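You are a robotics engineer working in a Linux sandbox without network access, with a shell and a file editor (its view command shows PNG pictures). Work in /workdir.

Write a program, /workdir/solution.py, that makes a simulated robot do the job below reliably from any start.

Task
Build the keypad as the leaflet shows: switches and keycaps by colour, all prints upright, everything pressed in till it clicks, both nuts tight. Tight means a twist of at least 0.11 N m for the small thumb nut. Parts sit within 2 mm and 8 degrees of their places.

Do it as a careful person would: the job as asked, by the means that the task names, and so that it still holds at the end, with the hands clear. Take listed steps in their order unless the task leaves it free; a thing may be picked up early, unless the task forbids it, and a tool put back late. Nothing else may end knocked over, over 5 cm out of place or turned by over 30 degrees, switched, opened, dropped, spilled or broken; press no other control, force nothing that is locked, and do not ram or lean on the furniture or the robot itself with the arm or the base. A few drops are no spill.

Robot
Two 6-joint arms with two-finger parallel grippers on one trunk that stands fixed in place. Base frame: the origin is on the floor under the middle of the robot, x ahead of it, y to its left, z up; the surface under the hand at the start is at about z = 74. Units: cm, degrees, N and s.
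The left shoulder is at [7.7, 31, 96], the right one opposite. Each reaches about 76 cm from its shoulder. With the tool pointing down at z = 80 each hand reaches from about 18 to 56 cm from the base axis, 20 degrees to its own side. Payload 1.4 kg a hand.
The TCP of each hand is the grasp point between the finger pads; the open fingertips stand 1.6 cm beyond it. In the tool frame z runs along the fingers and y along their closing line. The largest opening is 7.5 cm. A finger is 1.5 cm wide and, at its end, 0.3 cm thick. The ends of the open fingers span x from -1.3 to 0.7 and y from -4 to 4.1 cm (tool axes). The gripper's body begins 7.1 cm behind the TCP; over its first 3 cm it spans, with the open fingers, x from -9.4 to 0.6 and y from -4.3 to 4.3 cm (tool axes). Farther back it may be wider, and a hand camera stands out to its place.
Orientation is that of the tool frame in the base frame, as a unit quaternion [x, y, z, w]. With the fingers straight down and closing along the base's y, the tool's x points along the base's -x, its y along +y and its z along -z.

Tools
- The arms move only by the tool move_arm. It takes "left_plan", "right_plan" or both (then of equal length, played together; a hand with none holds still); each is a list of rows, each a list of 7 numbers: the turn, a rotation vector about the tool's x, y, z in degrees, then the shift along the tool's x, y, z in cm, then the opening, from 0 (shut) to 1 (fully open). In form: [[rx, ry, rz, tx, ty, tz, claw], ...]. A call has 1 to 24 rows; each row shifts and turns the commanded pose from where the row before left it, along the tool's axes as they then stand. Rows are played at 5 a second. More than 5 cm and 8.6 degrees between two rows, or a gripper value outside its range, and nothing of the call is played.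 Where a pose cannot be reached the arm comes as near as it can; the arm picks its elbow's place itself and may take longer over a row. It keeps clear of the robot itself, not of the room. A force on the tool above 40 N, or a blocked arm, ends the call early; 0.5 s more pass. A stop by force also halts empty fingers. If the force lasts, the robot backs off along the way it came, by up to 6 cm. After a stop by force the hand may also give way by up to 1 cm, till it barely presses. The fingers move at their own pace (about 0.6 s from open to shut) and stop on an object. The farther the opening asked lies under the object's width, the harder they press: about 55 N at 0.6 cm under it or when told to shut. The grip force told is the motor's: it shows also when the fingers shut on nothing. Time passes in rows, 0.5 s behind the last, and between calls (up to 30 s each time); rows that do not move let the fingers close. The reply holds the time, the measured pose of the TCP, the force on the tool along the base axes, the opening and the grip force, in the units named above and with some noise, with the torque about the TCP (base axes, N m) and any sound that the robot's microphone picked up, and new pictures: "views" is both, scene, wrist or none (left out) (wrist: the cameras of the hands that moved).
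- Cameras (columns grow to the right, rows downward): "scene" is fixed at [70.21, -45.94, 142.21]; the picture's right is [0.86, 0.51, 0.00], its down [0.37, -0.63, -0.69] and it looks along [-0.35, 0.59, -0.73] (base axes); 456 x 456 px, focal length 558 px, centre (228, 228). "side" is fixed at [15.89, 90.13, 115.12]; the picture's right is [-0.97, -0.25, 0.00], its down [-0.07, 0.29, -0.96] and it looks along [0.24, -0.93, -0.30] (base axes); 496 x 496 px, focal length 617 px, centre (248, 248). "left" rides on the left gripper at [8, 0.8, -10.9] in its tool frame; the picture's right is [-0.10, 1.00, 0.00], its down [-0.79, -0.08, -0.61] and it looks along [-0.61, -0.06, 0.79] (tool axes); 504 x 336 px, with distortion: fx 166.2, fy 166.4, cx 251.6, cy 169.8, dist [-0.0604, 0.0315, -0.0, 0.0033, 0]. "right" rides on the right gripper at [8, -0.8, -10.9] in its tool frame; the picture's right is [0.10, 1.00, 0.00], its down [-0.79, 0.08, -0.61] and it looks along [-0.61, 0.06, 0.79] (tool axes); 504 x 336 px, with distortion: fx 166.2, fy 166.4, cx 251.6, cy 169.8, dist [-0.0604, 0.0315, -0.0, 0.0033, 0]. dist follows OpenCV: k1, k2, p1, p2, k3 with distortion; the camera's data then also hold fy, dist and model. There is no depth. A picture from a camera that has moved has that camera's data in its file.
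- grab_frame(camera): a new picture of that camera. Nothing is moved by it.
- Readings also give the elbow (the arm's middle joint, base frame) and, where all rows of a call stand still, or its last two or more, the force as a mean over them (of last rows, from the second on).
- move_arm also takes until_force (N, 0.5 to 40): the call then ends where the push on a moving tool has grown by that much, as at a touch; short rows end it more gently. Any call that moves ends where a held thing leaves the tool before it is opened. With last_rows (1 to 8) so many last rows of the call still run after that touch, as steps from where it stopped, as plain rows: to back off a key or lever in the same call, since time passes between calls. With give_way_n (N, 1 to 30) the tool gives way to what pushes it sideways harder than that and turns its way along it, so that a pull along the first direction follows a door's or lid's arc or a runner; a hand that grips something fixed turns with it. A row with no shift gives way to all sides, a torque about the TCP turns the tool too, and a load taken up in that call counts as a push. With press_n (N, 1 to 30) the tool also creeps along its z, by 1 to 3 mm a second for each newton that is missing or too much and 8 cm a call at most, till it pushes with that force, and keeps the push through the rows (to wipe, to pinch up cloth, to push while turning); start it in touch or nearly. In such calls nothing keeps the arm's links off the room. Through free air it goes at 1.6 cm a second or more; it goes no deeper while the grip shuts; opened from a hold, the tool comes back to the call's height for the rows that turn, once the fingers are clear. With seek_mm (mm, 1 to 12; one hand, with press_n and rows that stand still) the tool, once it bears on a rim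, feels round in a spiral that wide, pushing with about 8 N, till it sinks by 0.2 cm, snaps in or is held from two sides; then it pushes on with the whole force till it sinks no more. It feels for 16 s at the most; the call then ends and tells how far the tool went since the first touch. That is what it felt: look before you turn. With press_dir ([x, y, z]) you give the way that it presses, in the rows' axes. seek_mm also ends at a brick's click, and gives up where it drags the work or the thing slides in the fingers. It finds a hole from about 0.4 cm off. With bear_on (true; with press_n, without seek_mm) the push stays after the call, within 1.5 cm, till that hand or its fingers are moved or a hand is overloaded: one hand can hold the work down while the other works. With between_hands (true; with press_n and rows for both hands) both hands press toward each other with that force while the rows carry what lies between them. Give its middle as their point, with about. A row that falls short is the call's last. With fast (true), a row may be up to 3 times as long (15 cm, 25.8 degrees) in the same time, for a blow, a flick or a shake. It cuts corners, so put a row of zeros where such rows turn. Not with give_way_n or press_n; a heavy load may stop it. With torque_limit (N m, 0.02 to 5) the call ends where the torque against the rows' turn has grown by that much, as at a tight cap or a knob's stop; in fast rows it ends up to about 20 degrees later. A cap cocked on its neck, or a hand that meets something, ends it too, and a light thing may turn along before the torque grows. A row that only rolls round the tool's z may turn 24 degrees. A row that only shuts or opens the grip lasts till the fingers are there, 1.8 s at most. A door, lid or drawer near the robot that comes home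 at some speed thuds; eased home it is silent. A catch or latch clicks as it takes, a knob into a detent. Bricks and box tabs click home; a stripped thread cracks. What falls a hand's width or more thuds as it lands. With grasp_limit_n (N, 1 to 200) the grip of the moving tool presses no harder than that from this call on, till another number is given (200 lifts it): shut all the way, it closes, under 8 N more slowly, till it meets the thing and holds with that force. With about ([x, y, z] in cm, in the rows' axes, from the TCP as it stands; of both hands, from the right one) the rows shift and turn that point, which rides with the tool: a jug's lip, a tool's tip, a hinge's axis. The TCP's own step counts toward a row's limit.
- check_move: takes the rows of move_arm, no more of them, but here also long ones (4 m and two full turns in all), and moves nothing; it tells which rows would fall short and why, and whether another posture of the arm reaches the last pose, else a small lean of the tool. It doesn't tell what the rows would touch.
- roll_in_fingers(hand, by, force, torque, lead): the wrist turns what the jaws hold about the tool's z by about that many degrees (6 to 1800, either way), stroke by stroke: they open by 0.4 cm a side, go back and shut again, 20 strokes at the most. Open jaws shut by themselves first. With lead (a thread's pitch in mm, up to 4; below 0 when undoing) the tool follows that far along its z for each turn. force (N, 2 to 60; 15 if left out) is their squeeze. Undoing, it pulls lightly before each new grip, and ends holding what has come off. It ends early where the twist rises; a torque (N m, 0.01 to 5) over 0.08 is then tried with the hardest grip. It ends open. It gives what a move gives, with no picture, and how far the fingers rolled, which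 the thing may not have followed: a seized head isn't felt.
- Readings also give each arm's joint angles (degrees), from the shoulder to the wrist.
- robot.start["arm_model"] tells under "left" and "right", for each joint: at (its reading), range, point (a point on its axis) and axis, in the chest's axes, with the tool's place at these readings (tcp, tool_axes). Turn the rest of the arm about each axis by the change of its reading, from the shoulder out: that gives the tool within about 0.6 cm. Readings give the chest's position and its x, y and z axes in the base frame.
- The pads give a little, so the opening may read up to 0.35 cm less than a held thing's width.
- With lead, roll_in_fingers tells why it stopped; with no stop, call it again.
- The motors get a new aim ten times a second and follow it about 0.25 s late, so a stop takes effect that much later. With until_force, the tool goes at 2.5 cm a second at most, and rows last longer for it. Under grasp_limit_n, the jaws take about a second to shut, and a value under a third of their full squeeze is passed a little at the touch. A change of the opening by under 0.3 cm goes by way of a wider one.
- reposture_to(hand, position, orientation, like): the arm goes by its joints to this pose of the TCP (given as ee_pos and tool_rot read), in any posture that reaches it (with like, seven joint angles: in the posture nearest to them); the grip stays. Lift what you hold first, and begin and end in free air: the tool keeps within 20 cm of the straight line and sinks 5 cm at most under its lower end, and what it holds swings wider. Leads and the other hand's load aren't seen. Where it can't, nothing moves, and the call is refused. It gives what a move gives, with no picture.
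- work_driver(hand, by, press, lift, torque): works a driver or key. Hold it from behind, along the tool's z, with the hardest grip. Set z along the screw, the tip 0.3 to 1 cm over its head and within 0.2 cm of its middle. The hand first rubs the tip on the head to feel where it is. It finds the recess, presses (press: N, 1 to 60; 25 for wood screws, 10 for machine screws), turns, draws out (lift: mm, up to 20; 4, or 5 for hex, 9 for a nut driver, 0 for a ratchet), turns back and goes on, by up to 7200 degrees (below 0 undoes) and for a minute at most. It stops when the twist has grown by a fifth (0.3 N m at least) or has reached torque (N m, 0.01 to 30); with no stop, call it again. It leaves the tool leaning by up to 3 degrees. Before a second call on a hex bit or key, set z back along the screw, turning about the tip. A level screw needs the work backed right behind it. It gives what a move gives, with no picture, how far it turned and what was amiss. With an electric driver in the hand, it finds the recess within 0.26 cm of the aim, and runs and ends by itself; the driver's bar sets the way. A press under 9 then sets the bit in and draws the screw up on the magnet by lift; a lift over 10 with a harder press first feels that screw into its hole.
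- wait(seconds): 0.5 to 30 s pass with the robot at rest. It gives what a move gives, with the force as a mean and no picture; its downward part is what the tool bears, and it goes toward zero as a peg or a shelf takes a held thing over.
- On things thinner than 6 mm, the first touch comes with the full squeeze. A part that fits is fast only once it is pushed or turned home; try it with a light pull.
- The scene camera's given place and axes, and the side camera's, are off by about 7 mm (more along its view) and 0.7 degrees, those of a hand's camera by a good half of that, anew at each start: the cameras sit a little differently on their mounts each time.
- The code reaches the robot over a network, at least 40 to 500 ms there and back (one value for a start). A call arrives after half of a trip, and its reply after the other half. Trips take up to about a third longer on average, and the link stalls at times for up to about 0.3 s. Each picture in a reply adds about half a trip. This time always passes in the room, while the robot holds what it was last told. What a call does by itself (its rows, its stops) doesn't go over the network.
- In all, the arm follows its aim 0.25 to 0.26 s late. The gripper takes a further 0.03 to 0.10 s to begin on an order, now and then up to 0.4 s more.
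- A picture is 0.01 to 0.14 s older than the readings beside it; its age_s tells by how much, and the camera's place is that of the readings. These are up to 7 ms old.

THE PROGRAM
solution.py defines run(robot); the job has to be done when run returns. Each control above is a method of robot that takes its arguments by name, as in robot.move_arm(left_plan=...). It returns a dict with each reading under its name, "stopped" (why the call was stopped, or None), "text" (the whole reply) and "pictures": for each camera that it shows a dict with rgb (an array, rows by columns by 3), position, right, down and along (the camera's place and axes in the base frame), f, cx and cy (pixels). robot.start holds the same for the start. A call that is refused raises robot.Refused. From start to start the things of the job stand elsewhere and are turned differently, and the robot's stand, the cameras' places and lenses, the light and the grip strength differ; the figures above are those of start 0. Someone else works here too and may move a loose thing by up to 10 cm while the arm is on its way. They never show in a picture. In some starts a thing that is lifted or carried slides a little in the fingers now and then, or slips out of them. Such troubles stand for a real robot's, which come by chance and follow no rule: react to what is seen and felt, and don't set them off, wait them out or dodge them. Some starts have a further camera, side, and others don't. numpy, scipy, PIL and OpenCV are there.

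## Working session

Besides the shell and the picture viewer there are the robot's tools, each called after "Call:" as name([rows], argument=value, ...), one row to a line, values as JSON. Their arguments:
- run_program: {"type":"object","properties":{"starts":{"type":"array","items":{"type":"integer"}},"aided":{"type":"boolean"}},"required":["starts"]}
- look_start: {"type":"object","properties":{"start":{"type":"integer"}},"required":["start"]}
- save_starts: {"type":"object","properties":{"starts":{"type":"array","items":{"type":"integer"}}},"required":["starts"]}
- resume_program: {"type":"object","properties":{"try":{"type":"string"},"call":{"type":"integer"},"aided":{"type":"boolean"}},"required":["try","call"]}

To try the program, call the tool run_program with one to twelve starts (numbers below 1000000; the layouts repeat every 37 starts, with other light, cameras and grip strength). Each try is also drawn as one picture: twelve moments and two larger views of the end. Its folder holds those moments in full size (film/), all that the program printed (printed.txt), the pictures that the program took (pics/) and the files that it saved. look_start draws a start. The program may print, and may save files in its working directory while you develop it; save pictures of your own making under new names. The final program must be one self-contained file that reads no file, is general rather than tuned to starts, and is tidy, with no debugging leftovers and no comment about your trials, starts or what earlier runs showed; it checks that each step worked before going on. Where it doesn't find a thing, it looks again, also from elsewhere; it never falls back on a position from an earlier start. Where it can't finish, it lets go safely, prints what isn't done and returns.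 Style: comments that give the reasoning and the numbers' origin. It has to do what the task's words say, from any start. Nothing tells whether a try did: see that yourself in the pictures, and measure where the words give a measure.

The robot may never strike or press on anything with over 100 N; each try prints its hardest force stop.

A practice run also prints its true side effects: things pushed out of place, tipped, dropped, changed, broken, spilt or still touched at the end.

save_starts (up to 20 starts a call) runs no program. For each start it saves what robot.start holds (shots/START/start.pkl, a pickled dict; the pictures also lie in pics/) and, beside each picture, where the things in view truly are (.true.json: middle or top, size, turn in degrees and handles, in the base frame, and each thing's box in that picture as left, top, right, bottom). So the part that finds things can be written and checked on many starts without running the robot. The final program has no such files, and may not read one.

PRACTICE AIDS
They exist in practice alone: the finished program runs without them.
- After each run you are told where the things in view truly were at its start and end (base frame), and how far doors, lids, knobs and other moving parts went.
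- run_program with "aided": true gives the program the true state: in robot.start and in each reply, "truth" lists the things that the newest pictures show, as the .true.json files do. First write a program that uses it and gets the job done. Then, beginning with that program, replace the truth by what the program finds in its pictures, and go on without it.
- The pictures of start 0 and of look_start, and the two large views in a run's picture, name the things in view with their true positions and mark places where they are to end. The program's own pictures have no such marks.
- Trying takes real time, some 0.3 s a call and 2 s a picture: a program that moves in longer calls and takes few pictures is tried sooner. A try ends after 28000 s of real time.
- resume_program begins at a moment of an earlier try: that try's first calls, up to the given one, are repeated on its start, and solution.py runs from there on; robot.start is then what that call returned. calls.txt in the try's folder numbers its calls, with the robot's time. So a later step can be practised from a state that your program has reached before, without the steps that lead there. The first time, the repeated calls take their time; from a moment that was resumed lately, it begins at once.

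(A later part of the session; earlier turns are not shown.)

```bash
cd /workdir; cat src/h_bench.py src/i_carry.py
```

```text
# ---------------------------------------------------------------- moving about and looking

CRUISE = TABLE + 8.7    # with the TCP so high, a held part passes 2 cm over the finished keypad
# Where each hand first looks from: x, y toward its own side, z, roll and lean. The postures differ
# widely, so that the joints' errors can be told apart.
SURVEY = [(30, 26, 91, 0, 0), (44, 23, 90, 70, 0), (46, 12, 87, -80, 0), (41, 3, 87, 0, 0),
          (31, 5, 87, 75, 0), (36, 12, 86, -20, 24), (27, 15, 89, -60, 0)]


class Bench:
    """The two arms at the table, and what they know of it."""

    def __init__(self, robot):
        self.ear = Ear()
        self.arms = [Arm(robot, side, self.ear) for side in ('left', 'right')]
        self.terrain, self.world, self.busy = Terrain(), None, None
        self.pad = Thing('base', Pose(), 'black')       # it takes on the shape of all that is put on it
        self.wanted = [('board', 'green'), ('plate', 'white'), *SMALL_PARTS]    # the parts that lie about
        self.clues, self.covered, self.decoys = [], [], []      # where things were lost, hidden or falsely found

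    def travel(self, arm, goal, opening=None, load=np.zeros((0, 3))):
        """Go up, across and down to a pose. load: the corners of a held part, in tool axes.
        The way across goes by the joints, so it stays within reach."""
        if self.busy not in (None, arm):
            self.park(self.busy)
        self.busy = arm
        arm.rebase()
        if opening:
            arm.claw = opening / FULL_OPENING
        hand = np.vstack([hand_points(FULL_OPENING), load])

        def lift(pose):
            return max(0, min(max(CRUISE - pose.p[2], self.terrain.lift(pose(hand))), TABLE + 17 - pose.p[2]))
        first, last = (arm.reach(arm.leant(pose.raised(lift(pose)))) for pose in (arm.tool, goal))
        pace = np.array([10, 8, 10, 14, 14, 18]) * (0.55 if len(load) else 1)    # degrees a row; gently with a part
        path = np.linspace(first, last, 2 + int(np.max(abs(last - first) / pace)))
        for joints in path[1:-1]:
            told, J = arm.chain.forward(joints)
            joints[1] += lift(arm.corrected(told, joints)[0]) / J[5, 1]

        def out(pose):
            """The robot keeps its hands off its body, but knows nothing of a long part in them."""
            return pose.moved([np.max(SLAB_FRONT + 2 - pose(load)[:, 0], initial=0), 0, 0])
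        across, end = [out(arm.chain.forward(joints)[0]) for joints in path], arm.chain.forward(arm.reach(goal))[0]
        poses = [*between(arm.aim, out(arm.aim), 1), *between(out(arm.aim), across[0], 3.5), *across, across[-1],
                 *between(across[-1], out(end), 2.5), *between(out(end), end, 1)]
        if not arm.follow(poses, fast=True):
            raise Trouble(f'the {arm.name} arm was stopped on its way')

    def park(self, arm):
        self.busy = None
        self.travel(arm, Pose([24, 38 * arm.side, 94], DOWN), FULL_OPENING)
        self.busy = None

    def allows(self, arm, *poses):
        """Can an arm go through these poses, once the other is out of its way?"""
        if arm.allows(*poses):
            return True
        if self.busy in (None, arm):
            return False
        self.park(self.busy)
        return arm.allows(*poses)

    def survey(self):
        """Look over the table with both hands, calibrate them by that, and list what lies there."""
        for arm in self.arms:
            self.park(arm)
        shots = []
        for arm in self.arms:
            for x, y, z, roll, lean in SURVEY:
                p = np.array([x, arm.side * y, z])
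                R = about_z(arm.bearing(p)) @ about_y(-lean) @ about_z(arm.side * roll) @ DOWN
                with suppress(Trouble):
                    self.travel(arm, arm.leant(Pose(p, R)))
                shots.append(arm.shoot())
            own = shots[-len(SURVEY):]
            arm.find_mount(own)
            arm.table_colour = table_colour(own)
            for shot in own:
                shot.locate()
                shot.mask_gripper()
        # The views of the middle go first, as they share the most spots.
        self.world = calibrate(self.arms, [shots[k + first] for first in (0, 7) for k in (3, 4, 5, 2, 1, 6, 0)])
        self.adopt(shots)
        self.update(shots)
        for thing in self.world.things:
            thing.sure &= thing.kind in LONG_PARTS or not self.terrain.crowded(thing.pose.p)

    def sight(self, shot, thing, reach, load):
        """The fit of a known thing in a picture, if it shows well there."""
        long = thing.kind in LONG_PARTS
        seen = shot.pose.inv()(thing.pose.p)
        if norm(seen) > 2.8 * (shot.pose.p[2] - TABLE) or not (long or seen[2] > 3 and shot.clear(shot.pixels(seen), 0)):
            return None
        others = joined(t.shape.hiding().at(t.pose) for t in self.world.things if t is not thing
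                        and norm(t.pose.p - thing.pose.p) < 5 + 9 * long + 9 * (t.kind in LONG_PARTS))
        spread = np.minimum(thing.spread, [0.03, 0.03, 0.1, 0.4, 0.4, 0.2]) + [0.003, 0.003, 0, 0, 0, 0.05]

        def fitted(pose, reach):
            return Fit([shot], thing.shape, pose, spread, reach, others + load + SLAB)
        first, more = fitted(thing.pose, reach), []
        # Among like edges a fit can catch on the wrong ones, so shifted starts are tried if it is a poor one:
        # along the row of keys, or along the line of sight, where a part's foot passes for its top.
        if reach > 2 and thing is self.pad and first.share < 0.7:
            more = [fitted(thing.pose * Pose([x, y, 0]), reach)
                    for x, y in ((-0.9, 0), (-0.45, 0), (0.45, 0), (0.9, 0), (0, -0.45), (0, 0.45))]
        elif reach > 2 and not long and first.share < 0.75 and norm(seen) < 23:
            ahead = unit((thing.pose.p - shot.pose.p) * [1, 1, 0])
            more = [fit for s in (-0.7, -0.35, 0.35, 0.7) if (fit := fitted(first.pose.moved(s * ahead), 3)).share > 0.65]
        fit = max([first, *more], key=lambda other: other.count * (1.15 if other is first else 1))
        if fit is not first: say('  refit', thing.name, float(first.share), first.count, '->', float(fit.share), fit.count, (fit.pose.p - first.pose.p) @ thing.pose.R)  #D
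        if long: shot.long[thing.kind] = (round(fit.share, 2), fit.count)  #D
        return fit if fit.share > 0.45 and (fit.count > 40 if long else fit.in_view > 0.5) else None

    def update(self, shots, load=NOTHING):
        """Bring the map up to date with new pictures. Tells which things they show."""
        for shot in shots: shot.long = {}  #D
        for reach in (6, 2):
            fits = [(shot, thing, self.sight(shot, thing, reach, load)) for shot in shots for thing in self.world.things]
            fits = [(shot, thing, fit) for shot, thing, fit in fits if fit]
            self.world.adjust([Sighting(shot, thing, fit.pose, fit.info, fit.pull) for shot, thing, fit in fits],
                              keep=reach == 2)
        for shot, thing, fit in fits:
            if fit.in_view > 0.9:
                vote(shot, thing, thing.turns())
        for shot in shots:
            self.terrain.carve(shot, self.world.things)
            keep(self, shot, fits)  #D
        return [thing for _, thing, _ in fits]

    def look(self, arm, thing=None, load=NOTHING):
        """Take a picture, above all of one thing. Returns it, and whether that thing is where it was."""
        shot = arm.shoot()
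        for other in self.world.things:
            # Anything may have been nudged; the thing in question is to follow this picture alone.
            self.world.loosen(other, np.minimum(other.spread, [0.01, 0.01, 0.02, 0.15, 0.15, 0.05])
                              * (other.spread > 0.01) * (1 if other is thing else 0.1))
        shown = self.update([shot], load)
        arm.slip = shot.slip
        return shot, thing in shown

    def view(self, place, roll=0, height=CRUISE, thing=None):
        """Look at a place from above, with the nearer hand if it can."""
        for arm in sorted(self.arms, key=lambda arm: norm(place[:2] - arm.shoulder[:2])):
            outward = about_z(arm.bearing(np.r_[place[:2], 0]))
            p = arm.shoulder + outward[:, 0] * np.clip(norm(place[:2] - arm.shoulder[:2]) - 4, 27, 54)
            pose = Pose([max(p[0], 28), p[1], height], outward @ about_z(roll) @ DOWN)
            with suppress(Trouble):
                pose = arm.leant(pose.raised(min(8, self.terrain.lift(pose(hand_points(FULL_OPENING))))))
                if self.allows(arm, pose):
                    self.travel(arm, pose, FULL_OPENING)
                    break
        return self.look(self.busy or self.arms[0], thing)

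    def missing(self):
        missing = list(self.wanted)
        for thing in self.world.things:
            if thing is not self.pad:
                missing.remove((thing.kind, thing.colour))
        return missing

    def rejections(self, thing):
        """How often a thing has been sought at its place in vain."""
        return sum(name == thing.name and norm(p - thing.pose.p) < 1.5 for name, p in self.decoys)

    def adopt(self, shots):
        """Add to the map what some new pictures show of the things that are missing."""
        long = [Thing(kind, Pose(), colour) for kind, colour in self.missing()[::-1] if kind in LONG_PARTS]
        for thing in long + [self.pad] * (self.pad not in self.world.things):
            pose = find_long(shots, thing, [t.pose for t in self.world.things if t.kind in LONG_PARTS
                                            and (t is not self.pad or len(shots) > 3)])
            say('  adopt', thing.name, pose and ps(pose))  #D
            if pose:
                thing.pose = pose if thing is not self.pad else standing(*pose.p[:2], pose.yaw)
                thing.sure = True
                self.world.add(thing)
        small = [part for part in self.missing() if part[0] not in LONG_PARTS]
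        for score, thing in find_small(shots, small, self.world.things) if small else ():
            crowded = len(shots) < 4 and self.terrain.crowded(thing.pose.p)     # the survey has no terrain yet
            if score > (0.72 if crowded or self.rejections(thing) else 0.4) and (thing.kind, thing.colour) in self.missing():
                thing.sure = score > 0.8 and not crowded
                self.world.add(thing)
                if len(shots) < 14 or score < 0.8: say('  adopt', thing.name, ps(thing.pose), float(score))  #D
        if len(shots) == 14: say('  missing', self.missing())  #D

    def review(self, shots):
        """Go through pictures that the map has taken in already, for the things that are missing."""
        known = len(self.world.things)
        self.adopt(shots)
        for shot in shots:
            for thing in self.world.things[known:]:
                vote(shot, thing, thing.turns())
            self.terrain.carve(shot, self.world.things)

    def confirm(self, thing, shot, shown):
        """Is the thing what and where it was taken to be? If not, the map is put right by this picture.
        For one that other views keep finding there beyond doubt, its outline is enough."""
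        if shown and thing.kind not in LONG_PARTS and not (thing.sure and self.rejections(thing) > 1):
            score, found = identify([shot], thing.pose.p)
            say('  identify', thing.name, '->', found and found.name, float(score), 'votes', thing.votes)  #D
            least = 0.35 if thing.sure or not self.terrain.crowded(thing.pose.p) else 0.65
            shaded = thing.sure and thing.colour == 'white'     # in the hand's shadow it is like none of the paints
            shown = score > least and (score < 0.6 or found.kind == thing.kind and (shaded or found.colour == thing.colour))
            thing.doubtful = score < 0.75
        if not shown:
            say('  NOT THERE', thing.name, ps(thing.pose), shot.long)  #D
            self.world.drop(thing)
            self.clues.insert(0, thing.pose.p)
            self.decoys.append((thing.name, thing.pose.p))
            self.review([shot])
        thing.sure = shown or thing.sure and thing in self.world.things
        return thing in self.world.things and shown

    def search(self, place, turn=0):
        """Look at a place from two sides, for all that is missing. Returns the pictures."""
        shots = [self.view(place, turn + roll, CRUISE + 3)[0] for roll in (-35, 35)]
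        self.review(shots)
        return shots

    def scenery(self, but=None):
        return joined(t.shape.hiding().at(t.pose) for t in self.world.things if t is not but)

    def examine(self, thing, foot):
        """See from near how a part lies at a place. Returns it as a stray, if it is there at all:
        a real one scores about 0.85 on the table and 0.55 among the keys."""
        shots = [self.view(foot, roll, TABLE + 5.5)[0] for roll in (-60, 0, 60)]
        score, pose = fit_stray(shots, thing, foot, self.scenery(but=thing))
        say('  stray!', thing.name, float(score), pose and ps(pose), clock(self))  #D
        return Stray(thing.kind, thing.colour, pose) if score > 0.45 else None

    def spot_stray(self, kind, colour, shots):
        """Look in some pictures for a part that has fallen, and examine what they suggest."""
        thing = Thing(kind, Pose(), colour)
        score, pose = find_stray(shots, thing, self.scenery(), self.terrain)
        say('  stray?', thing.name, float(score), pose and ps(pose))  #D
        return self.examine(thing, Stray(kind, colour, pose).pose.p) if score > 0.35 else None


# ---------------------------------------------------------------- taking and carrying parts

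PATIENCE = 4000         # seconds; twice what the job takes
CRAMPED = 7             # a part that lies in the open costs 4 at most to pick up


class Hold:
    """A part in a hand. `pose` is the part's, print upright, in tool axes."""

    def __init__(self, grasp, thing, pose):
        self.grasp, self.arm, self.thing, self.pose = grasp, grasp.arm, thing, pose
        self.spec = SPECS[thing.kind]

    @property
    def firm(self):
        return -0.45 < self.arm.opening - self.grasp.width < 0.2    # the pads give by up to 0.35 cm

    @property
    def corners(self):
        return self.pose(self.thing.shape.corners())

    def fit(self, shot, slides=(0,)):
        """The part's pose in a picture. The pads fix all but its place between them and its turn about
        their closing line. Its size tells too little of its distance, so its height in the jaws is left
        to be felt. slides: shifts along the pads to start from (cm). As shadows and prints make edges
        too, the fit that best parts the colours within from those without is taken."""
        shot, shape = copy.copy(shot), self.thing.shape
        shot.pose = self.arm.mount
        if self.thing.kind in (*LONG_PARTS, *WINDOWS):
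            return self.fit_oblong(shot)
        fits = [Fit([shot], shape, self.pose.moved([x, 0, 0]), [0.02, 0.015, 0.03, 0.15, 0.05, 0.03], 3) for x in slides]
        best = max(fits, key=lambda fit: 0.5 * fit.share + parting(shot, shape, fit.pose)
                   - 0.25 * abs(fit.pose.p[0] - self.pose.p[0]))
        d = best.pose.minus(self.pose); say('  in hand', len(slides), float(best.share), parting(shot, shape, best.pose), np.degrees(d[:3]), d[3:])  #D
        return best

    def fit_oblong(self, shot):
        """An oblong part can swing in the jaws. A wide fit is believed only if it explains clearly more."""
        if self.thing.kind in WINDOWS:
            near, wide = [0.02, 0.015, 0.03, 0.3, 0.05, 0.03], [0.04, 0.12, 0.05, 0.4, 0.06, 0.03]
        else:
            near = [0.02, 0.04, 0.03, 0.3, 0.05, 0.12]
            wide = [0.15, 0.15, 0.1, 0.4, 0.3, 0.4] if self.grasp.rough else [0.04, 0.12, 0.05, 0.4, 0.06, 0.3]
        best, pads = Fit([shot], self.thing.shape, self.pose, near, 4.5), Pose([0, 0, TIP - 0.3])
        first = best  #D
        for swing in (0, -10, 10, -20, 20, -30, 30):
            if not swing or best.share < 0.55:
                fit = Fit([shot], self.thing.shape, pads * Pose(R=about_y(swing)) * pads.inv() * self.pose, wide, 9)
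                if fit.count > 1.2 * best.count + 5:
                    best = fit
        d = best.pose.minus(self.pose); say('  in hand', 'WIDE' if best is not first else '', float(first.share), float(best.share), best.count, np.degrees(d[:3]), d[3:])  #D
        return best


class Porter(Bench):
    """Picks parts up, carries them and sets them down."""

    def __init__(self, robot):
        super().__init__(robot)
        self.hold = self.trouble = None
        self.fumbles = []       # (arm, lean) of the grasps that failed to take up a stray

    @contextmanager
    def trying(self):
        """Whatever goes wrong within is cleared up, so that it can be tried again."""
        if max(arm.reply['time_s'] for arm in self.arms) > PATIENCE:
            raise Failure('too much has gone wrong')
        try:
            yield
        except Trouble as trouble:
            say('  TROUBLE', trouble, clock(self))  #D
            self.trouble = trouble
            self.free_hand()
            self.find('base', None, self.pad.pose.p)

    def free_hand(self):
        """Get the hand into free air, and put back on the table what it still holds."""
        arm, hold = self.busy, self.hold
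        if arm and arm.tool.p[2] < CRUISE - 3:
            if not hold and not arm.claw and arm.opening > 0.3:
                arm.grip(arm.opening + RELEASE)
            arm.shift([0, 0, HOVER], pace=1)
        for _ in range(3):
            if self.hold and arm.opening > 0.3:
                with suppress(Trouble):
                    self.set_down(Planner(self, hold.thing).spot(hold.grasp) or hold.thing.upright)
        if self.hold:
            self.hold = None
            self.lose(hold.thing, arm.tool.p, hold.thing.pose.p)

    def lose(self, thing, *places):
        """List a part as missing, with the places where to look first."""
        self.wanted.append((thing.kind, thing.colour))
        self.clues[:0] = places

    def put_back(self, thing, pose):
        """List a part among those that lie about again. How a stray has come to rest has to be seen."""
        if isinstance(thing, Stray):
            return self.lose(thing, pose.p)
        thing.pose, thing.votes, thing.failures = pose, np.roll(thing.votes, -np.argmax(thing.votes)), []
        self.wanted.append((thing.kind, thing.colour))
        self.world.add(thing)

    def lower(self, arm, goal):
        """Bring the fingers down to a pose. Friction holds the joints back, so the miss is taken out step by
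        step. It would take a centimetre of command to turn them round, so from too low they come anew."""
        offset = np.zeros(6)
        for k in range(5):
            start = arm.chain.forward(arm.reach(goal))[0].nudged(offset)
            arm.follow(between(arm.aim, start.raised(1.5), 2) + [start.raised(0.6)])
            for gain in (0.8, 0.7, 0.7, 0.7, 0.7):
                miss = goal.minus(arm.tool)
                if gain < 0.8 and miss[5] > -0.08 - 0.02 * k:
                    break
                if miss[5] < -0.3 and arm.force[2] > 13:        # friction alone shows as 8 N at most
                    raise Trouble('a finger stands on something')
                arm.shift(miss * [1, 1, 1, 1, 1, gain], pace=1)
            miss = goal.minus(arm.tool)
            say('  lowered', k, np.degrees(miss[:3]), miss[3:])  #D
            if miss[5] < -0.5:
                raise Trouble('a finger stands on something')
            if miss[5] < 0.1 + 0.03 * k and norm(miss[3:5]) < 0.22 + 0.04 * k:
                return
            offset += (arm.aim.minus(start) + 0.5 * miss) * [1, 1, 1, 1, 1, 0] + np.eye(6)[5] * max(0, miss[5])
        raise Trouble('the fingers do not come to their place')

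    def make_room(self, thing):
        """See that a hand can get at a small part. Tall things near it seem bigger than they are, till they
        have been seen from all sides. If it still lies too close among them, it is pushed out."""
        if Planner(self, thing).cramp() < CRAMPED:
            return
        place = thing.pose.p
        outward = unit((place - min((arm.shoulder for arm in self.arms), key=lambda p: norm(p - place))) * [1, 1, 0])
        views = [self.view(place + far * outward, roll, thing=thing) for far, roll in ((12, 0), (4, -90), (4, 90))]
        if not self.confirm(thing, *max(views, key=lambda view: view[1])):
            raise Trouble(f'the {thing.name} is not where it was')
        planner = Planner(self, thing)
        cramp, place = planner.cramp(), thing.pose.p
        say('  CRAMPED', thing.name, float(cramp), clock(self))  #D
        way = cramp > CRAMPED and planner.shove(cramp - 3)
        if way:
            grasp, start, shift = way
            self.travel(grasp.arm, grasp.at(start).raised(HOVER), grasp.width)
            self.look(grasp.arm, thing)
            self.lower(grasp.arm, grasp.at(start.moved(thing.pose.p - place)))
            grasp.arm.shift(shift, pace=0.5)
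            grasp.arm.rise(HOVER)
            self.world.drop(thing)
            self.clues.insert(0, place + 0.8 * shift)
            raise Trouble(f'the {thing.name} lay too close among other things')

    def pick(self, thing, grasp):
        arm, planned = grasp.arm, thing.upright
        thing.failures.append(grasp.key)
        self.travel(arm, grasp.at(planned).raised(HOVER), grasp.opening)
        shot, shown = self.look(arm, thing)
        if thing.kind not in LONG_PARTS and face_match(shot, thing, thing.pose) is None:    # a finger hides its top
            say('  second look', grasp.at(thing.upright).p - arm.tool.p)  #D
            arm.shift(grasp.at(thing.upright).raised(HOVER + 1.5).p - arm.tool.p)
            shot, shown = self.look(arm, thing)
        if not (grasp.blind(planned) or self.confirm(thing, shot, shown)):
            raise Trouble(f'the {thing.name} is not where it was')
        if norm(thing.upright.minus(planned)[:3]) > 0.5:
            thing.failures.pop()
            raise Trouble(f'the print of the {thing.name} points another way')
        goal = grasp.at(thing.upright)
        on_table = goal(hand_points(grasp.opening))[:, 2].min() < TABLE + 0.1
        self.lower(arm, goal.raised(0.3 * on_table))
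        if on_table:        # the lower finger of tipped jaws leaves the table as they close, so they close in two steps
            arm.press(goal.p[2], 3)
            arm.grip(grasp.width + 0.5)
            arm.press(goal.p[2], 3)
        self.close_on(thing, grasp, thing.upright)
        arm.move(goal.raised(HOVER), pace=1.5)
        if grasp.blind(planned):
            self.travel(arm, goal.moved([9, 0, 5]), load=self.hold.corners)
        self.check_hold(self.look(arm, load=self.load)[0])
        if thing.kind in LONG_PARTS:
            self.covered.append(thing.pose.p)   # it may have lain on other parts
        thing.failures.pop()

    def close_on(self, thing, grasp, pose):
        """Shut the jaws on a part at a pose. They centre it and line it up with their pads."""
        seen, usual = grasp.arm.tool.inv() * pose, grasp.tool.inv()
        hold = Hold(grasp, thing, Pose([seen.p[0], usual.p[1], seen.p[2]], usual.R))
        hold.arm.grip(0, grasp_limit_n=200)
        say('  grip', hold.arm.opening, 'off', seen.p - usual.p, 'F', hold.arm.force)  #D
        if not hold.firm:
            hold.arm.grip(grasp.opening)
            thing.sure = False
            raise Trouble(f'the jaws did not close on the {thing.name} as they should')
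        self.hold = hold
        self.world.drop(thing)
        self.wanted.remove((thing.kind, thing.colour))

    @property
    def load(self):
        """The held part, as something that hides others."""
        return self.hold.thing.shape.hiding().at(self.hold.arm.tool * self.hold.pose) if self.hold else NOTHING

    def check_hold(self, shot):
        """Measure the held part in a picture that has the bare table behind it."""
        hold = self.hold
        fit = hold.fit(shot, 0.25 * np.arange(-3, 4)) if hold.firm else None
        shown = fit and fit.share > 0.42
        if shown:
            hold.pose = fit.pose
        if not shown or np.degrees(norm(hold.pose.minus(hold.grasp.tool.inv())[:3])) > 12:
            raise Trouble(f'the {hold.thing.name} has slipped')

    def carry(self, pose):
        """Take the held part to a pose."""
        self.travel(self.hold.arm, pose * self.hold.pose.inv(), load=self.hold.corners)
        if not self.hold.firm:
            raise Trouble(f'the {self.hold.thing.name} has slipped')

    def let_go(self):
        """Most of the push is taken off first, lest the hand spring away. A little stays, as a catch holds little pull.
        A brush of the rising fingers tips a cap off its stem, so for that they open as far as the modules allow."""
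        arm = self.hold.arm
        arm.push(-1.5 * UP)
        note(arm, 'eased')  #D
        arm.grip(self.hold.grasp.width + (1.7 if self.hold.thing.kind == 'cap' else RELEASE))
        note(arm, 'opened')  #D
        self.hold = None
        arm.rise(HOVER)
        note(arm, 'risen')  #D

    def set_down(self, pose):
        hold, arm = self.hold, self.hold.arm
        goal = pose * hold.pose.inv()
        if not arm.solve(goal.raised(HOVER))[0]:
            goal = hold.grasp.at(pose)      # the table will turn a part that hangs askew back
        self.travel(arm, goal.raised(HOVER), load=hold.corners)
        arm.move(goal.raised(0.5), pace=1.5)
        arm.press(goal.p[2], 2.5)
        left = arm.tool * hold.pose
        say('  set down', ps(left), clock(self))  #D
        if arm.tool.p[2] > goal.p[2] + 0.8:     # the hand rests on something, which the opening fingers would rake
            say('  HIGH')  #D
            arm.rise(0.6)
        self.let_go()
        self.put_back(hold.thing, standing(*left.p[:2], left.yaw, (left if hold.thing.kind in LONG_PARTS else pose).p[2]))

    def right(self, stray):
        """Pick up a part that has fallen, and set it down on the table more nearly upright."""
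        grasp, pose = Planner(self, stray).righting(self.fumbles)
        arm, goal = grasp.arm, grasp.at(stray.pose)
        self.fumbles.append((arm, grasp.lean))
        self.clues.insert(0, stray.pose.p)
        self.travel(arm, goal.raised(HOVER), grasp.opening)
        self.look(arm, load=stray.shape.hiding().at(stray.pose))
        self.lower(arm, goal)
        self.close_on(stray, grasp, stray.pose)
        self.fumbles.clear()
        arm.rise(HOVER)
        self.set_down(pose)

    def verify(self, thing):
        """Look at a thing that is in doubt. A switch or a knob on its side can pass for one that stands."""
        if not self.confirm(thing, *self.view(thing.pose.p, thing=thing)):
            return False
        stray = thing.doubtful and thing.kind in ('switch', 'knob') and self.examine(thing, thing.pose.p)
        if stray and 60 < stray.lie.tilt < 125:
            self.world.drop(thing)
            self.right(stray)
            raise Trouble(f'the {stray.name} had fallen')
        return True

    def find(self, kind, colour, near):
        """A thing of this kind, the nearest to a point. If none is known, look where things were last seen,
        then over the whole table, and once more from other sides. A part that has fallen is set upright."""
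        grid = [np.array([self.terrain.edge + x, y * side]) for side, ys in ((1, (8, 26)), (-1, (26, 8)))
                for y in ys for x in (10, 28, 42)[::1 if y == 8 else -1]]
        shots = []
        for place, turn in [*product(self.clues[:2] + self.covered, [0]), *product(grid, [0]), *product(grid, [50]), (None, 0)]:
            for _ in range(4):
                known = [t for t in self.world.things if t.kind == kind and (t is self.pad or t.colour == colour)]
                thing = min(known, key=lambda t: norm(t.pose.p - near) + 50 * (not t.sure), default=None)
                if thing and (thing.sure or self.verify(thing)):
                    return thing
            stray = shots and kind not in LONG_PARTS and self.spot_stray(kind, colour, shots)
            if stray:
                self.right(stray)
                raise Trouble(f'the {stray.name} had fallen')
            if place is not None:
                say('  search', kind, colour, place, turn)  #D
                shots = self.search(place, turn)
        raise Failure(f'the {colour} {kind} is nowhere to be seen')

    def take_back(self, thing, pose):
        """A part that was let go at a pose on the keypad is not fast there: bring it back to the table."""
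        self.lose(thing, pose.p)
        part = thing.kind, thing.colour
        missing = self.missing().count(part)
        shots = self.search(pose.p)
        if self.missing().count(part) == missing:
            self.right(self.spot_stray(*part, shots) or Stray(*part, pose))

    def look_at_pad(self, arm):
        shot, shown = self.look(arm, self.pad, self.load)
        say('  pad', ps(self.pad.pose), shot.long.get('base'), 'slip', np.degrees(shot.slip[:3]), shot.slip[3:], clock(self))  #D
        if not shown:
            self.pad.sure = False
            raise Trouble('the keypad is not where it was')
        return shot

    def hover(self, grasp, seat):
        """Bring open jaws over a seat on the keypad, and look. Returns where that seat is."""
        self.travel(grasp.arm, grasp.at(self.pad.pose * seat).raised(HOVER), grasp.opening)
        self.look_at_pad(grasp.arm)
        return self.pad.pose * seat
```

```bash
cd /workdir; cat src/k_job.py
```

```text
# ---------------------------------------------------------------- the job

# The leaflet's steps: what goes where.
STEPS = [('board', 'green', (0, 0)), ('plate', 'white', (0, 0)), *[('nut', 'brass', place) for place in STUDS],
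         ('display', 'navy', WINDOWS['display']), ('controller', 'purple', WINDOWS['controller']),
         *[(kind, colour, place) for kind in ('switch', 'cap') for colour, place in zip(KEY_COLOURS, KEYS)],
         *[('knob', 'black', place) for place in SHAFTS]]

# A part with a catch, once it is on the keypad: its seat, and the grasp that put it there.
Seated = namedtuple('Seated', 'thing seat grasp')


class Stud:
    """A stud, and how far its nut has been turned down."""

    def __init__(self, place):
        self.seat = Pose([*place, 2.65])        # of the nut halfway down; the fingers keep this height throughout
        self.turned, self.tight = 0, False      # degrees
        # In motion the joints' friction no longer bears the arm, and it sags; this offset makes up for it.
        self.offset, self.hurry = 0.45 * UP, True


class Job(Porter):

    def __init__(self, robot):
        super().__init__(robot)
        self.todo, self.seated, self.studs = list(STEPS), [], []
        self.given_up = 0                       # loose catches that would not take again
        self.old_pops = self.reworks = 0        # pops that tell of no strain any more; how often the nuts were undone

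    @property
    def loose(self):
        """How many of the parts on the keypad are not held by their catch."""
        return len(self.seated) - self.ear.snaps + self.ear.pops

    def build(self):
        self.survey()
        self.find('base', None, self.pad.pose.p)
        while self.todo:
            kind, colour, place = self.todo[0]
            if kind in ('cap', 'knob'):
                self.secure()       # the caps leave little room for turning a nut
            self.install(kind, colour, Pose([*place, SPECS[kind].seat]))
            self.mend(place)
            self.todo.pop(0)
        self.given_up = 0
        self.mend()
        self.secure()
        if self.loose > 0:
            raise Failure(f'{self.loose} of the catches would not hold')

    def install(self, kind, colour, seat):
        """Bring one part to its seat on the keypad and make it fast, trying anew after whatever goes wrong."""
        tried = []      # (arm, heading on the keypad); another hand or side sees with other errors
        for _ in range(12):
            with self.trying():
                self.mend(seat.p[:2])
                thing = self.find(kind, colour, self.pad.pose(seat.p))
                say('PART', thing.name, ps(thing.pose), 'votes', thing.votes, clock(self))  #D
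                if kind not in LONG_PARTS:
                    self.make_room(thing)
                grasp, pose, final = Planner(self, thing).plan(self.pad.pose * seat, tried)
                part = Seated(thing, self.pad.pose.inv() * pose, grasp)
                self.pick(thing, grasp)
                if not final:
                    self.set_down(pose)
                    continue
                tried.append((grasp.arm, round(grasp.heading + part.seat.yaw) % 360))
                before = copy.copy(self.ear)
                self.insert(part.seat)
                d = (grasp.arm.tool * self.hold.pose).minus(self.pad.pose * part.seat); say('  IN', thing.name, grasp.arm.name, 'residual', d[3:] @ grasp.arm.tool.R, d[3:] @ self.pad.pose.R, clock(self))  #D
                if kind in LONG_PARTS:
                    self.lay(part)
                elif kind == 'nut':
                    self.screw(part)
                else:
                    self.latch(part, before)
                after(self, grasp.arm, thing, part.seat)  #D
                return
        raise Failure(f'the {colour} {kind} would not go in ({self.trouble})')

    # -------- into the seat

    def insert(self, seat):
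        """Put the held part into its seat, which is given in the keypad's axes."""
        hold, arm, spec = self.hold, self.hold.arm, self.hold.spec
        long, hole = hold.thing.kind in LONG_PARTS, Hole(spec.play)
        rim = seat.raised(spec.rim - spec.seat)
        # The first taps are meant to miss, and tell the rim's height. A cap goes to where it has no neighbour yet.
        misses = np.array([(0.5, -0.35, 0), (0.5, 0.35, 0), (0.3, -0.55, 0)] if hold.thing.kind == 'cap'
                          else [(0, -0.4, 0), (0.4, 0, 0), (0, 0.4, 0)])
        aside, rounds = long, 0
        while rounds < 3:
            if aside:
                self.carry(self.beside(rim, long))
                self.check_hold(self.look_at_pad(arm))
            self.carry(self.pad.pose * rim.moved(misses[0]).raised(1.5))
            if not long:
                shot = self.look_at_pad(arm)
                if not aside and norm(hold.fit(shot).pose.p - hold.pose.p) > 0.15:
                    aside = True
                    continue
            if self.feel(rim, hole, list(misses @ self.pad.pose.R.T)):
                return
            arm.rise(2)
            aside, rounds = True, rounds + 1
        raise Trouble(f'the {hold.thing.name} finds no hole')

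    def beside(self, pose, whole):
        """A pose for the held part beside the keypad, where it hides none of it and has the bare table
        behind it. With `whole`, the camera is to have both ends of the keypad in its picture."""
        arm, tool = self.hold.arm, pose * self.hold.pose.inv()
        across = 7.5 * np.sign(self.pad.pose.inv()(arm.shoulder)[1]) - pose.p[1]
        tools = [arm.leant(self.pad.pose * tool.moved([along * np.sign(tool.R[0, 0]), across, 2.5])) for along in (0, 2, 4, 6)]
        ends = self.pad.pose(np.array([(-8.9, 0, 2), (8.9, 0, 2)]))
        best = tools[0]
        for further in tools[1:] if whole else ():
            seen = (best * arm.mount).inv()(ends)
            if min(seen[:, 1] / seen[:, 2]) > -0.9 or not (arm.solve(further)[0] and self.allows(arm, further)):
                break
            best = further
        return best * self.hold.pose

    def feel(self, rim, hole, misses):
        """Tap the held part about till it goes in. rim: its pose on the hole's rim, in the keypad's axes.
        misses: offsets at which it is sure to land on the rim."""
        hold, kind, before = self.hold, self.hold.thing.kind, copy.copy(self.ear)
        long, cap = kind in LONG_PARTS, kind == 'cap'
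        step = 0.115 if cap else 0.15       # a drop that tells of the hole; a cap sinks by 0.19 cm only
        dip = step if long or cap else 0.07         # a tight fit may take less than that, so less is worth a press
        # The fit of a held part is off along the line of sight by this much, as measured against the holes.
        tapper = Tapper(hold, self.pad.pose * rim * hold.pose.inv() * Pose([0.1 if long else 0.04, 0, 0]), misses[0])
        level, landings, jams = -0.45, [], 0
        for _ in range(15):
            aim = misses[0] if misses else hole.best
            landed = tapper.tap(aim)
            if landed is None and (kind == 'switch' or cap and not misses):
                say('  SLIPS OVER SEAT', hold.arm.opening)  #D
                return True     # it is likely in its place, where it would be hard to see; a press will tell
            if landed is None:
                raise Trouble(f'the {hold.thing.name} has slipped')
            say('   ref' if misses else '   tap', 'aim', (tapper.target.p - tapper.goal.p)[:2], 'at', landed, 'F', float(hold.arm.force[2]), heard(hold.arm))  #D
            TAPS.append((hold.thing.name, hold.arm.name, tapper.goal.p, tapper.goal.R, hold.arm.tool.minus(tapper.goal), self.pad.pose.R, bool(misses) and not landings, hold.pose.p, hold.arm.mount.p))  #D
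            sunk = 0
            if landed[2] < level - dip and norm(landed[:2]) < Hole.REACH and self.ear.snaps == before.snaps:
                # A cap is not pressed while it is held: the jaws would lever the switch out from under it.
                sunk = 1 if cap else self.press_in(tapper.goal.p[2] + level)
            # What jams halfway twice is in its hole, and will go on once the jaws let go of it.
            jams += sunk > 0.35 and landed[2] < level - step and kind in ('switch', *WINDOWS)
            if cap and self.ear.pops > before.pops and self.ear.snaps == before.snaps:
                raise Trouble('a catch has let go under the taps')
            if self.ear.snaps > before.snaps or sunk > 0.6 or jams > 1:
                TAPS.append('in')  #D
                return True
            if misses and landed[2] > 0.45 and not long:    # on a neighbour, or it has slid in the jaws
                return False
            landings.append(landed)
            if misses:
                # A miss that has slid toward the middle, or a first one that lands low, may have hit all the same.
                sure = norm(landed[:2]) > 0.7 * norm(aim) and (landed[2] > -SINK - step or len(landings) > 1)
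                misses = [] if sure else misses[1:]
                level = level if misses else self.gauge(tapper, hole, landings, step)
            elif level + step < landed[2] < 0.45 and not (cap and landed @ self.pad.pose.R[:, 0] < 0.1):
                level = landed[2]       # this is the rim, so the tap before was in the hole
                hole.found(landings[-2] * min(1, 0.3 / norm(landings[-2][:2])))
            else:
                hole.missed(landed)
        return False

    def gauge(self, tapper, hole, landings, step):
        """The height at which the tool lands on the rim, from the first taps."""
        low, level = min(landings, key=lambda p: p[2]), max(p[2] for p in landings)
        if low[2] < level - step and norm(low[:2]) < Hole.REACH:
            hole.found(low)
            return level
        if self.hold.thing.kind in LONG_PARTS:
            return min(level, 0.3)
        height = np.clip(level + SINK, -0.4, 0.4)
        tapper.follow_ray(height)
        return level - height

    def press_in(self, rim):
        """Press lightly, and tell what part of the way from the rim's height to the seat the tool gets down."""
        arm, depth = self.hold.arm, self.hold.spec.rim - self.hold.spec.seat
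        arm.press(max(rim - depth, arm.tool.p[2] - 1), 6)
        say('   press sunk', float(rim - arm.tool.p[2]), 'of', depth, 'F', arm.force, heard(arm))  #D
        return (rim - arm.tool.p[2]) / depth

    # -------- board and plate

    def lay(self, part):
        """Let go of the board or the plate on the studs. These have play in their holes, but the catches
        hold only if the two lie true to each other. So their long edges are squeezed flush."""
        thing, arm = part.thing, part.grasp.arm
        self.let_go()
        if thing.kind == 'plate':
            with suppress(Trouble):
                self.lower(arm, part.grasp.at(self.pad.pose * part.seat).raised(-0.45))     # down to the board's edge
                arm.grip(0, grasp_limit_n=15)
                say('  squeeze', arm.opening, arm.force @ self.pad.pose.R, self.pad.pose.inv()(arm.tool.p))  #D
                arm.grip(part.grasp.width + RELEASE)
            arm.rise(HOVER)
        self.check_level(part)
        self.pad.colour = thing.colour
        self.pad.shape = thing.shape.at(part.seat) + (self.pad.shape if thing.kind == 'board' else self.pad.shape.hiding())

    def check_level(self, part):
        """Board and plate make no click, so a picture has to show that they are down on both studs.
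        On a stud's tip they would be 1.3 cm higher there."""
        thing, pose = part.thing, self.pad.pose * part.seat
        shot = self.look(part.grasp.arm, load=thing.shape.hiding().at(pose))[0]
        fits = [Fit([shot], thing.shape, pose * Pose([0, 0, 0.65 * abs(ends)], about_y(5 * ends)), [0.05, 0.1, 0.05, 0.4, 0.4, 0.5], 6)
                for ends in (0, -1, 1)]
        fit = max(fits, key=lambda fit: fit.count * (1.2 if fit is fits[0] else 1))
        studs = np.c_[STUDS, [0, 0]]
        off = fit.pose(studs) - pose(studs)
        say('  level', [f.count for f in fits], float(fit.share), off.ravel())  #D
        if fit.share < 0.3 or np.linalg.norm(off, axis=1).max() > 0.7:
            self.put_back(thing, fit.pose)
            raise Trouble(f'the {thing.name} does not lie flat on its studs')

    # -------- catches

    def latch(self, part, before):
        """Let go of a part with a catch, and see that it clicks. Out of the jaws it finds its own middle.
        If it does not click under a finger either, it sits wrong, and is taken out again. So is a cap
        whose switch may have come loose, as that could not be pressed home under a fast cap."""
        felt = self.pad.pose.inv()((part.grasp.arm.tool * self.hold.pose).p) - part.seat.p
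        self.let_go()
        for offset in (felt, None, None):
            if self.ear.snaps == before.snaps and (part.thing.kind != 'cap' or self.ear.pops == before.pops):
                with self.trying():
                    self.poke(part, (8, 14), offset)
        if self.ear.snaps == before.snaps:
            say('  TAKE OUT', part.thing.name)  #D
            self.take_back(part.thing, self.pad.pose * part.seat.raised(0.15))
            raise Trouble(f'the {part.thing.name} does not click')
        self.seated.append(part)
        self.pad.shape += part.thing.shape.at(part.seat)

    def planner_at(self, thing, pose):
        """A planner for work on a thing that is on the keypad, among the other parts there."""
        planner = Planner(self, thing)
        planner.neighbours[pose] = joined(part.thing.shape.hiding().at(self.pad.pose * part.seat)
                                          for part in self.seated if part.thing is not thing)
        return planner

    def way_to_poke(self, part):
        """The back edge of a finger slopes, and must not come down on a taller neighbour."""
        pose = self.pad.pose * part.seat
        planner = self.planner_at(part.thing, pose)
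        pokes = [Poke(arm, part.thing, heading, lean) for arm, heading, lean in product(self.arms, range(0, 360, 30), LEANS)]
        costs = [planner.strain(poke, pose, (0,), 0.6) + 2 * (poke.lean / 20) ** 2 + abs(poke.lean) / 20 for poke in pokes]
        for k in np.argsort(costs)[:20]:
            if costs[k] < np.inf and planner.allowed(pokes[k], pose):
                say('  way to poke', part.thing.name, pokes[k].arm.name, pokes[k].heading, pokes[k].lean, float(costs[k]))  #D
                return pokes[k]
        raise Trouble(f'no hand can press on the {part.thing.name}')

    def poke(self, part, forces, felt=None):
        """Press on a part with the shut fingertips, with one force after another till it clicks.
        felt: where the hand has just felt the part, from its seat; else it looks anew."""
        if felt is None:
            grasp = self.way_to_poke(part)
            goal = grasp.at(self.hover(grasp, part.seat))
        else:
            grasp = Poke(part.grasp.arm, part.thing, part.grasp.heading, part.grasp.lean)
            goal = grasp.at(self.pad.pose * part.seat.moved(felt * [1, 1, 0]))
        arm, snaps = grasp.arm, self.ear.snaps
        # The shoulder alone makes the touch, with 3 N. In free air the wrist's lead would swing the finger off.
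        swing = arm.chain.forward(arm.reach(goal))[1] @ SHOULDER
        arm.grip(0)
        self.lower(arm, goal.nudged(0.5 * swing / swing[5]))
        arm.glide(arm.command + (0.9 - 0.5 / swing[5]) * SHOULDER, 2, 1)
        say('   touch', part.thing.name, arm.name, grasp.lean, goal.minus(arm.tool)[3:] @ self.pad.pose.R, 'F', arm.force, heard(arm))  #D
        for force in forces:
            if self.ear.snaps == snaps:
                arm.press(goal.p[2], force)
                say('   poke', force, part.thing.name, goal.minus(arm.tool)[3:] @ self.pad.pose.R, 'F', arm.force, heard(arm), clock(self))  #D
        arm.push(-1.5 * UP)
        note(arm, 'eased')  #D
        arm.rise(HOVER)
        note(arm, 'risen')  #D

    def mend(self, place=(0, 0)):
        """After a pop, press on the parts till all catches hold again, first those near the place of the work.
        The older caps come last: they seldom come off, and a press can pop them. Catches that pop again and
        again are strained by the plate, so then the nuts are undone a little, and the plate can follow them."""
        self.given_up = min(self.given_up, max(self.loose, 0))
        capped = [part.thing.colour for part in self.seated if part.thing.kind == 'cap']
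        suspects = sorted((part for part in self.seated if part.thing.kind != 'switch' or part.thing.colour not in capped),
                          key=lambda part: norm(part.seat.p[:2] - place))
        old = [part for part in suspects if part.thing.kind == 'cap' and part is not self.seated[-1]]
        fresh = [part for part in suspects if part.thing.kind != 'cap' or part is self.seated[-1]]
        for forces, part in [*product([(8,), (8, 14)], fresh), *product([(8, 14)], old + fresh + old)]:
            if self.loose <= self.given_up:
                return
            if self.ear.pops > self.old_pops + 1 and self.reworks < 3 and all(stud.tight for stud in self.studs):
                self.reworks += 1
                for stud in self.studs:
                    with self.trying():
                        self.slacken(stud)
                return self.mend(place)
            with self.trying():
                self.poke(part, forces)
        if self.loose > self.given_up: say('WRITE OFF', clock(self))  #D
        self.given_up = max(self.given_up, self.loose)

    # -------- nuts

    def screw(self, part):
        """Let go of a nut on its stud's tip, and screw it down."""
        self.let_go()
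        stud = Stud(part.seat.p[:2])
        if not self.tighten(stud):
            self.take_back(part.thing, self.pad.pose * part.seat)
            raise Trouble('the nut has fallen off its stud')
        self.studs.append(stud)
        self.pad.shape += part.thing.shape.at(stud.seat.raised(-0.25))

    def secure(self):
        """Tighten the nuts if they were undone."""
        self.old_pops = self.ear.pops
        if not all(stud.tight for stud in self.studs):
            if not all(map(self.tighten, self.studs)):
                raise Failure('a nut is gone from its stud')
            self.mend()
            self.secure()

    def tighten(self, stud):
        """Turn a nut till it is tight. Tells whether there is one: the jaws have three tries to find it."""
        empty = 0
        for _ in range(20):
            if stud.tight or empty > 2:
                return stud.tight
            with self.trying():
                empty = 0 if self.run_down(stud) else empty + 1
        raise Failure('a nut does not get tight')

    def stroke(self, stud):
        """The longest row of grasps, clockwise, through which one hand can turn a nut."""
        nut = self.pad.pose * stud.seat
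        planner, rows = self.planner_at(Thing('nut', nut, 'brass'), nut), []
        for arm, lean in product(self.arms, (0, 8, 16, 24, 32)):
            ahead = round(arm.bearing(nut.p) - nut.yaw)
            grasps = [Grasp(arm, planner.spec.handle, ahead + heading, lean) for heading in range(120, -121, -8)]
            for fine, row in groupby(grasps, lambda grasp: planner.strain(grasp, nut, room=0.5) < 3.5):
                rows += [list(row)] if fine else []
        for row in sorted(rows, key=lambda row: -len(row) / (1 + row[0].lean / 25)):
            for part in (row, row[len(row) // 3:], row[:-len(row) // 3]):
                if len(part) > 4:
                    tools = [grasp.at(nut) for grasp in (part[0], part[len(part) // 2], part[-1])]
                    if self.allows(part[0].arm, tools[0].raised(HOVER), *tools):
                        return part
        raise Trouble('no hand can turn the nut')

    def run_down(self, stud):
        """Turn a nut stroke by stroke, till it stops or the hand has to look again. Tells whether the jaws found it."""
        grasps = self.stroke(stud)
        arm, opening = grasps[0].arm, grasps[0].opening
        say('SCREW', arm.name, grasps[0].lean, len(grasps) * 8, clock(self))  #D
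        nut = self.hover(grasps[0], stud.seat)
        path = [arm.reach(grasp.at(nut)) for grasp in grasps]
        self.lower(arm, grasps[0].at(nut))
        while True:
            if stud.turned > 6000:
                raise Failure('a nut turns without end')
            # The thread has 6 turns. For the first 5 a light grip, which slips at 0.12 N m, allows speed.
            gently = stud.turned > 1800
            arm.grip(0, grasp_limit_n=200 if gently else 20)
            found = abs(arm.opening - 1.5) < 0.3
            push = (1.5 if 500 < stud.turned < 2600 else 3) * -UP       # more while the thread is to take
            poses = [arm.chain.forward(joints + arm.lead(joints, push))[0].moved(stud.offset) for joints in path]
            if gently:
                poses = [half for a, b in zip(poses, poses[1:]) for half in (a.nudged(b.minus(a) / 2), b)]
            if not found or not arm.follow(poses, **{'torque_limit': 0.2} if gently else {'fast': True}):
                stud.tight = found and 'torque' in str(arm.reply['stopped']) and self.twist(arm, nut, opening)
                break
            stud.turned += 8 * (len(grasps) - 1)
            miss = grasps[-1].at(nut).minus(arm.tool); say('   turned', stud.turned, 'w', arm.opening, miss[3:], float(np.degrees(miss[2])), 'T', arm.reply[arm.name + '_torque'], heard(arm), clock(self))  #D
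            if not self.wind_back(stud, arm, path, opening):
                break
        say('  stopped', stud.turned, found, stud.tight, arm.opening, clock(self))  #D
        arm.grip(opening)
        arm.rise(HOVER)
        return found

    def wind_back(self, stud, arm, path, opening):
        """Take the open jaws back to the start of a stroke. Tells whether they have got there."""
        free = [arm.chain.forward(joints)[0] for joints in path]
        start = arm.corrected(free[0], path[0])[0].nudged(arm.slip)
        arm.claw = opening / FULL_OPENING
        arm.follow([free[-1].moved(stud.offset)] * 2)
        arm.follow([pose.moved(stud.offset) for pose in free[::-2 if stud.hurry else -1] + free[:1]], fast=True)
        miss = start.p - arm.tool.p
        say('   back', miss, 'offset', stud.offset)  #D
        stud.offset = np.clip(stud.offset + 0.6 * miss, -0.9, 0.9)
        if norm(miss[:2]) > 0.35 or abs(miss[2]) > 0.25:
            arm.follow([free[0].moved(stud.offset + 0.4 * miss)])
            say('    then', start.p - arm.tool.p)  #D
        if norm((start.p - arm.tool.p)[:2]) < 0.45:
            return True
        stud.offset[:2], stud.hurry = 0, False      # a finger that lags can hook on the shaft next to the nut
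        return False

    def twist(self, arm, nut, opening):
        """Take a new grip and twist slowly: a tight nut stops the wrist again at once. The task asks for
        0.11 N m; the stop is at 0.2, which the thread bears well."""
        start, axis = arm.aim, Pose(arm.aim(arm.tool.inv()(nut.p)))
        back = 16 if wrap(np.degrees(np.arctan2(-start.R[0, 1], start.R[1, 1])) - arm.bearing(start.p)) < 0 else 0
        turns = [axis * Pose(R=about_z(angle)) * axis.inv() * start for angle in range(back, back - 21, -2)]
        arm.grip(opening)
        arm.follow(turns[:1])
        arm.grip(0, grasp_limit_n=200)
        arm.follow(turns, torque_limit=0.2)
        say('  twist', arm.reply['stopped'], 'T', arm.reply[arm.name + '_torque'], 'at', float(np.degrees(arm.read.minus(start)[2])), heard(arm))  #D
        return 'torque' in str(arm.reply['stopped'])

    def slacken(self, stud):
        """Turn a nut back by up to a quarter turn, which frees the plate under it."""
        grasps = self.stroke(stud)
        arm, grasps = grasps[0].arm, grasps[max(0, len(grasps) // 2 - 6):][:12][::-1]
        say('SLACKEN', arm.name, len(grasps) * 8, clock(self))  #D
        nut = self.hover(grasps[0], stud.seat)
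        path = [arm.reach(grasp.at(nut)) for grasp in grasps]
        self.lower(arm, grasps[0].at(nut))
        arm.grip(0, grasp_limit_n=200)
        stud.tight, stud.turned = False, 2000
        arm.play([joints + arm.lead(joints, -5 * UP) for joints in path])
        arm.push(-1.5 * UP)
        arm.grip(grasps[0].opening)
        arm.rise(HOVER)


def run(robot):
    robot = Counted(robot)  #D
    job = Job(robot)
    try:
        job.build()
        print('The keypad is built.')
    except (Trouble, Failure) as failure:
        job.free_hand()
        undone = [f'{colour} {kind}' for kind, colour, _ in job.todo] + ['tightening a nut' for s in job.studs if not s.tight]
        print(f'Not finished: {failure}. Still to do:', ', '.join(undone) or 'pressing home what is loose')
    except TimeUp:  #D
        say('TIME UP'); print('TIME UP'); dump(job); return  #D
    except Exception as error:  #D
        import traceback; say('CRASH', traceback.format_exc()); print('CRASH', repr(error)[:100])  #D
    wrap_up(job)  #D
    if job.busy:
        with suppress(Trouble):
            job.park(job.busy)
```

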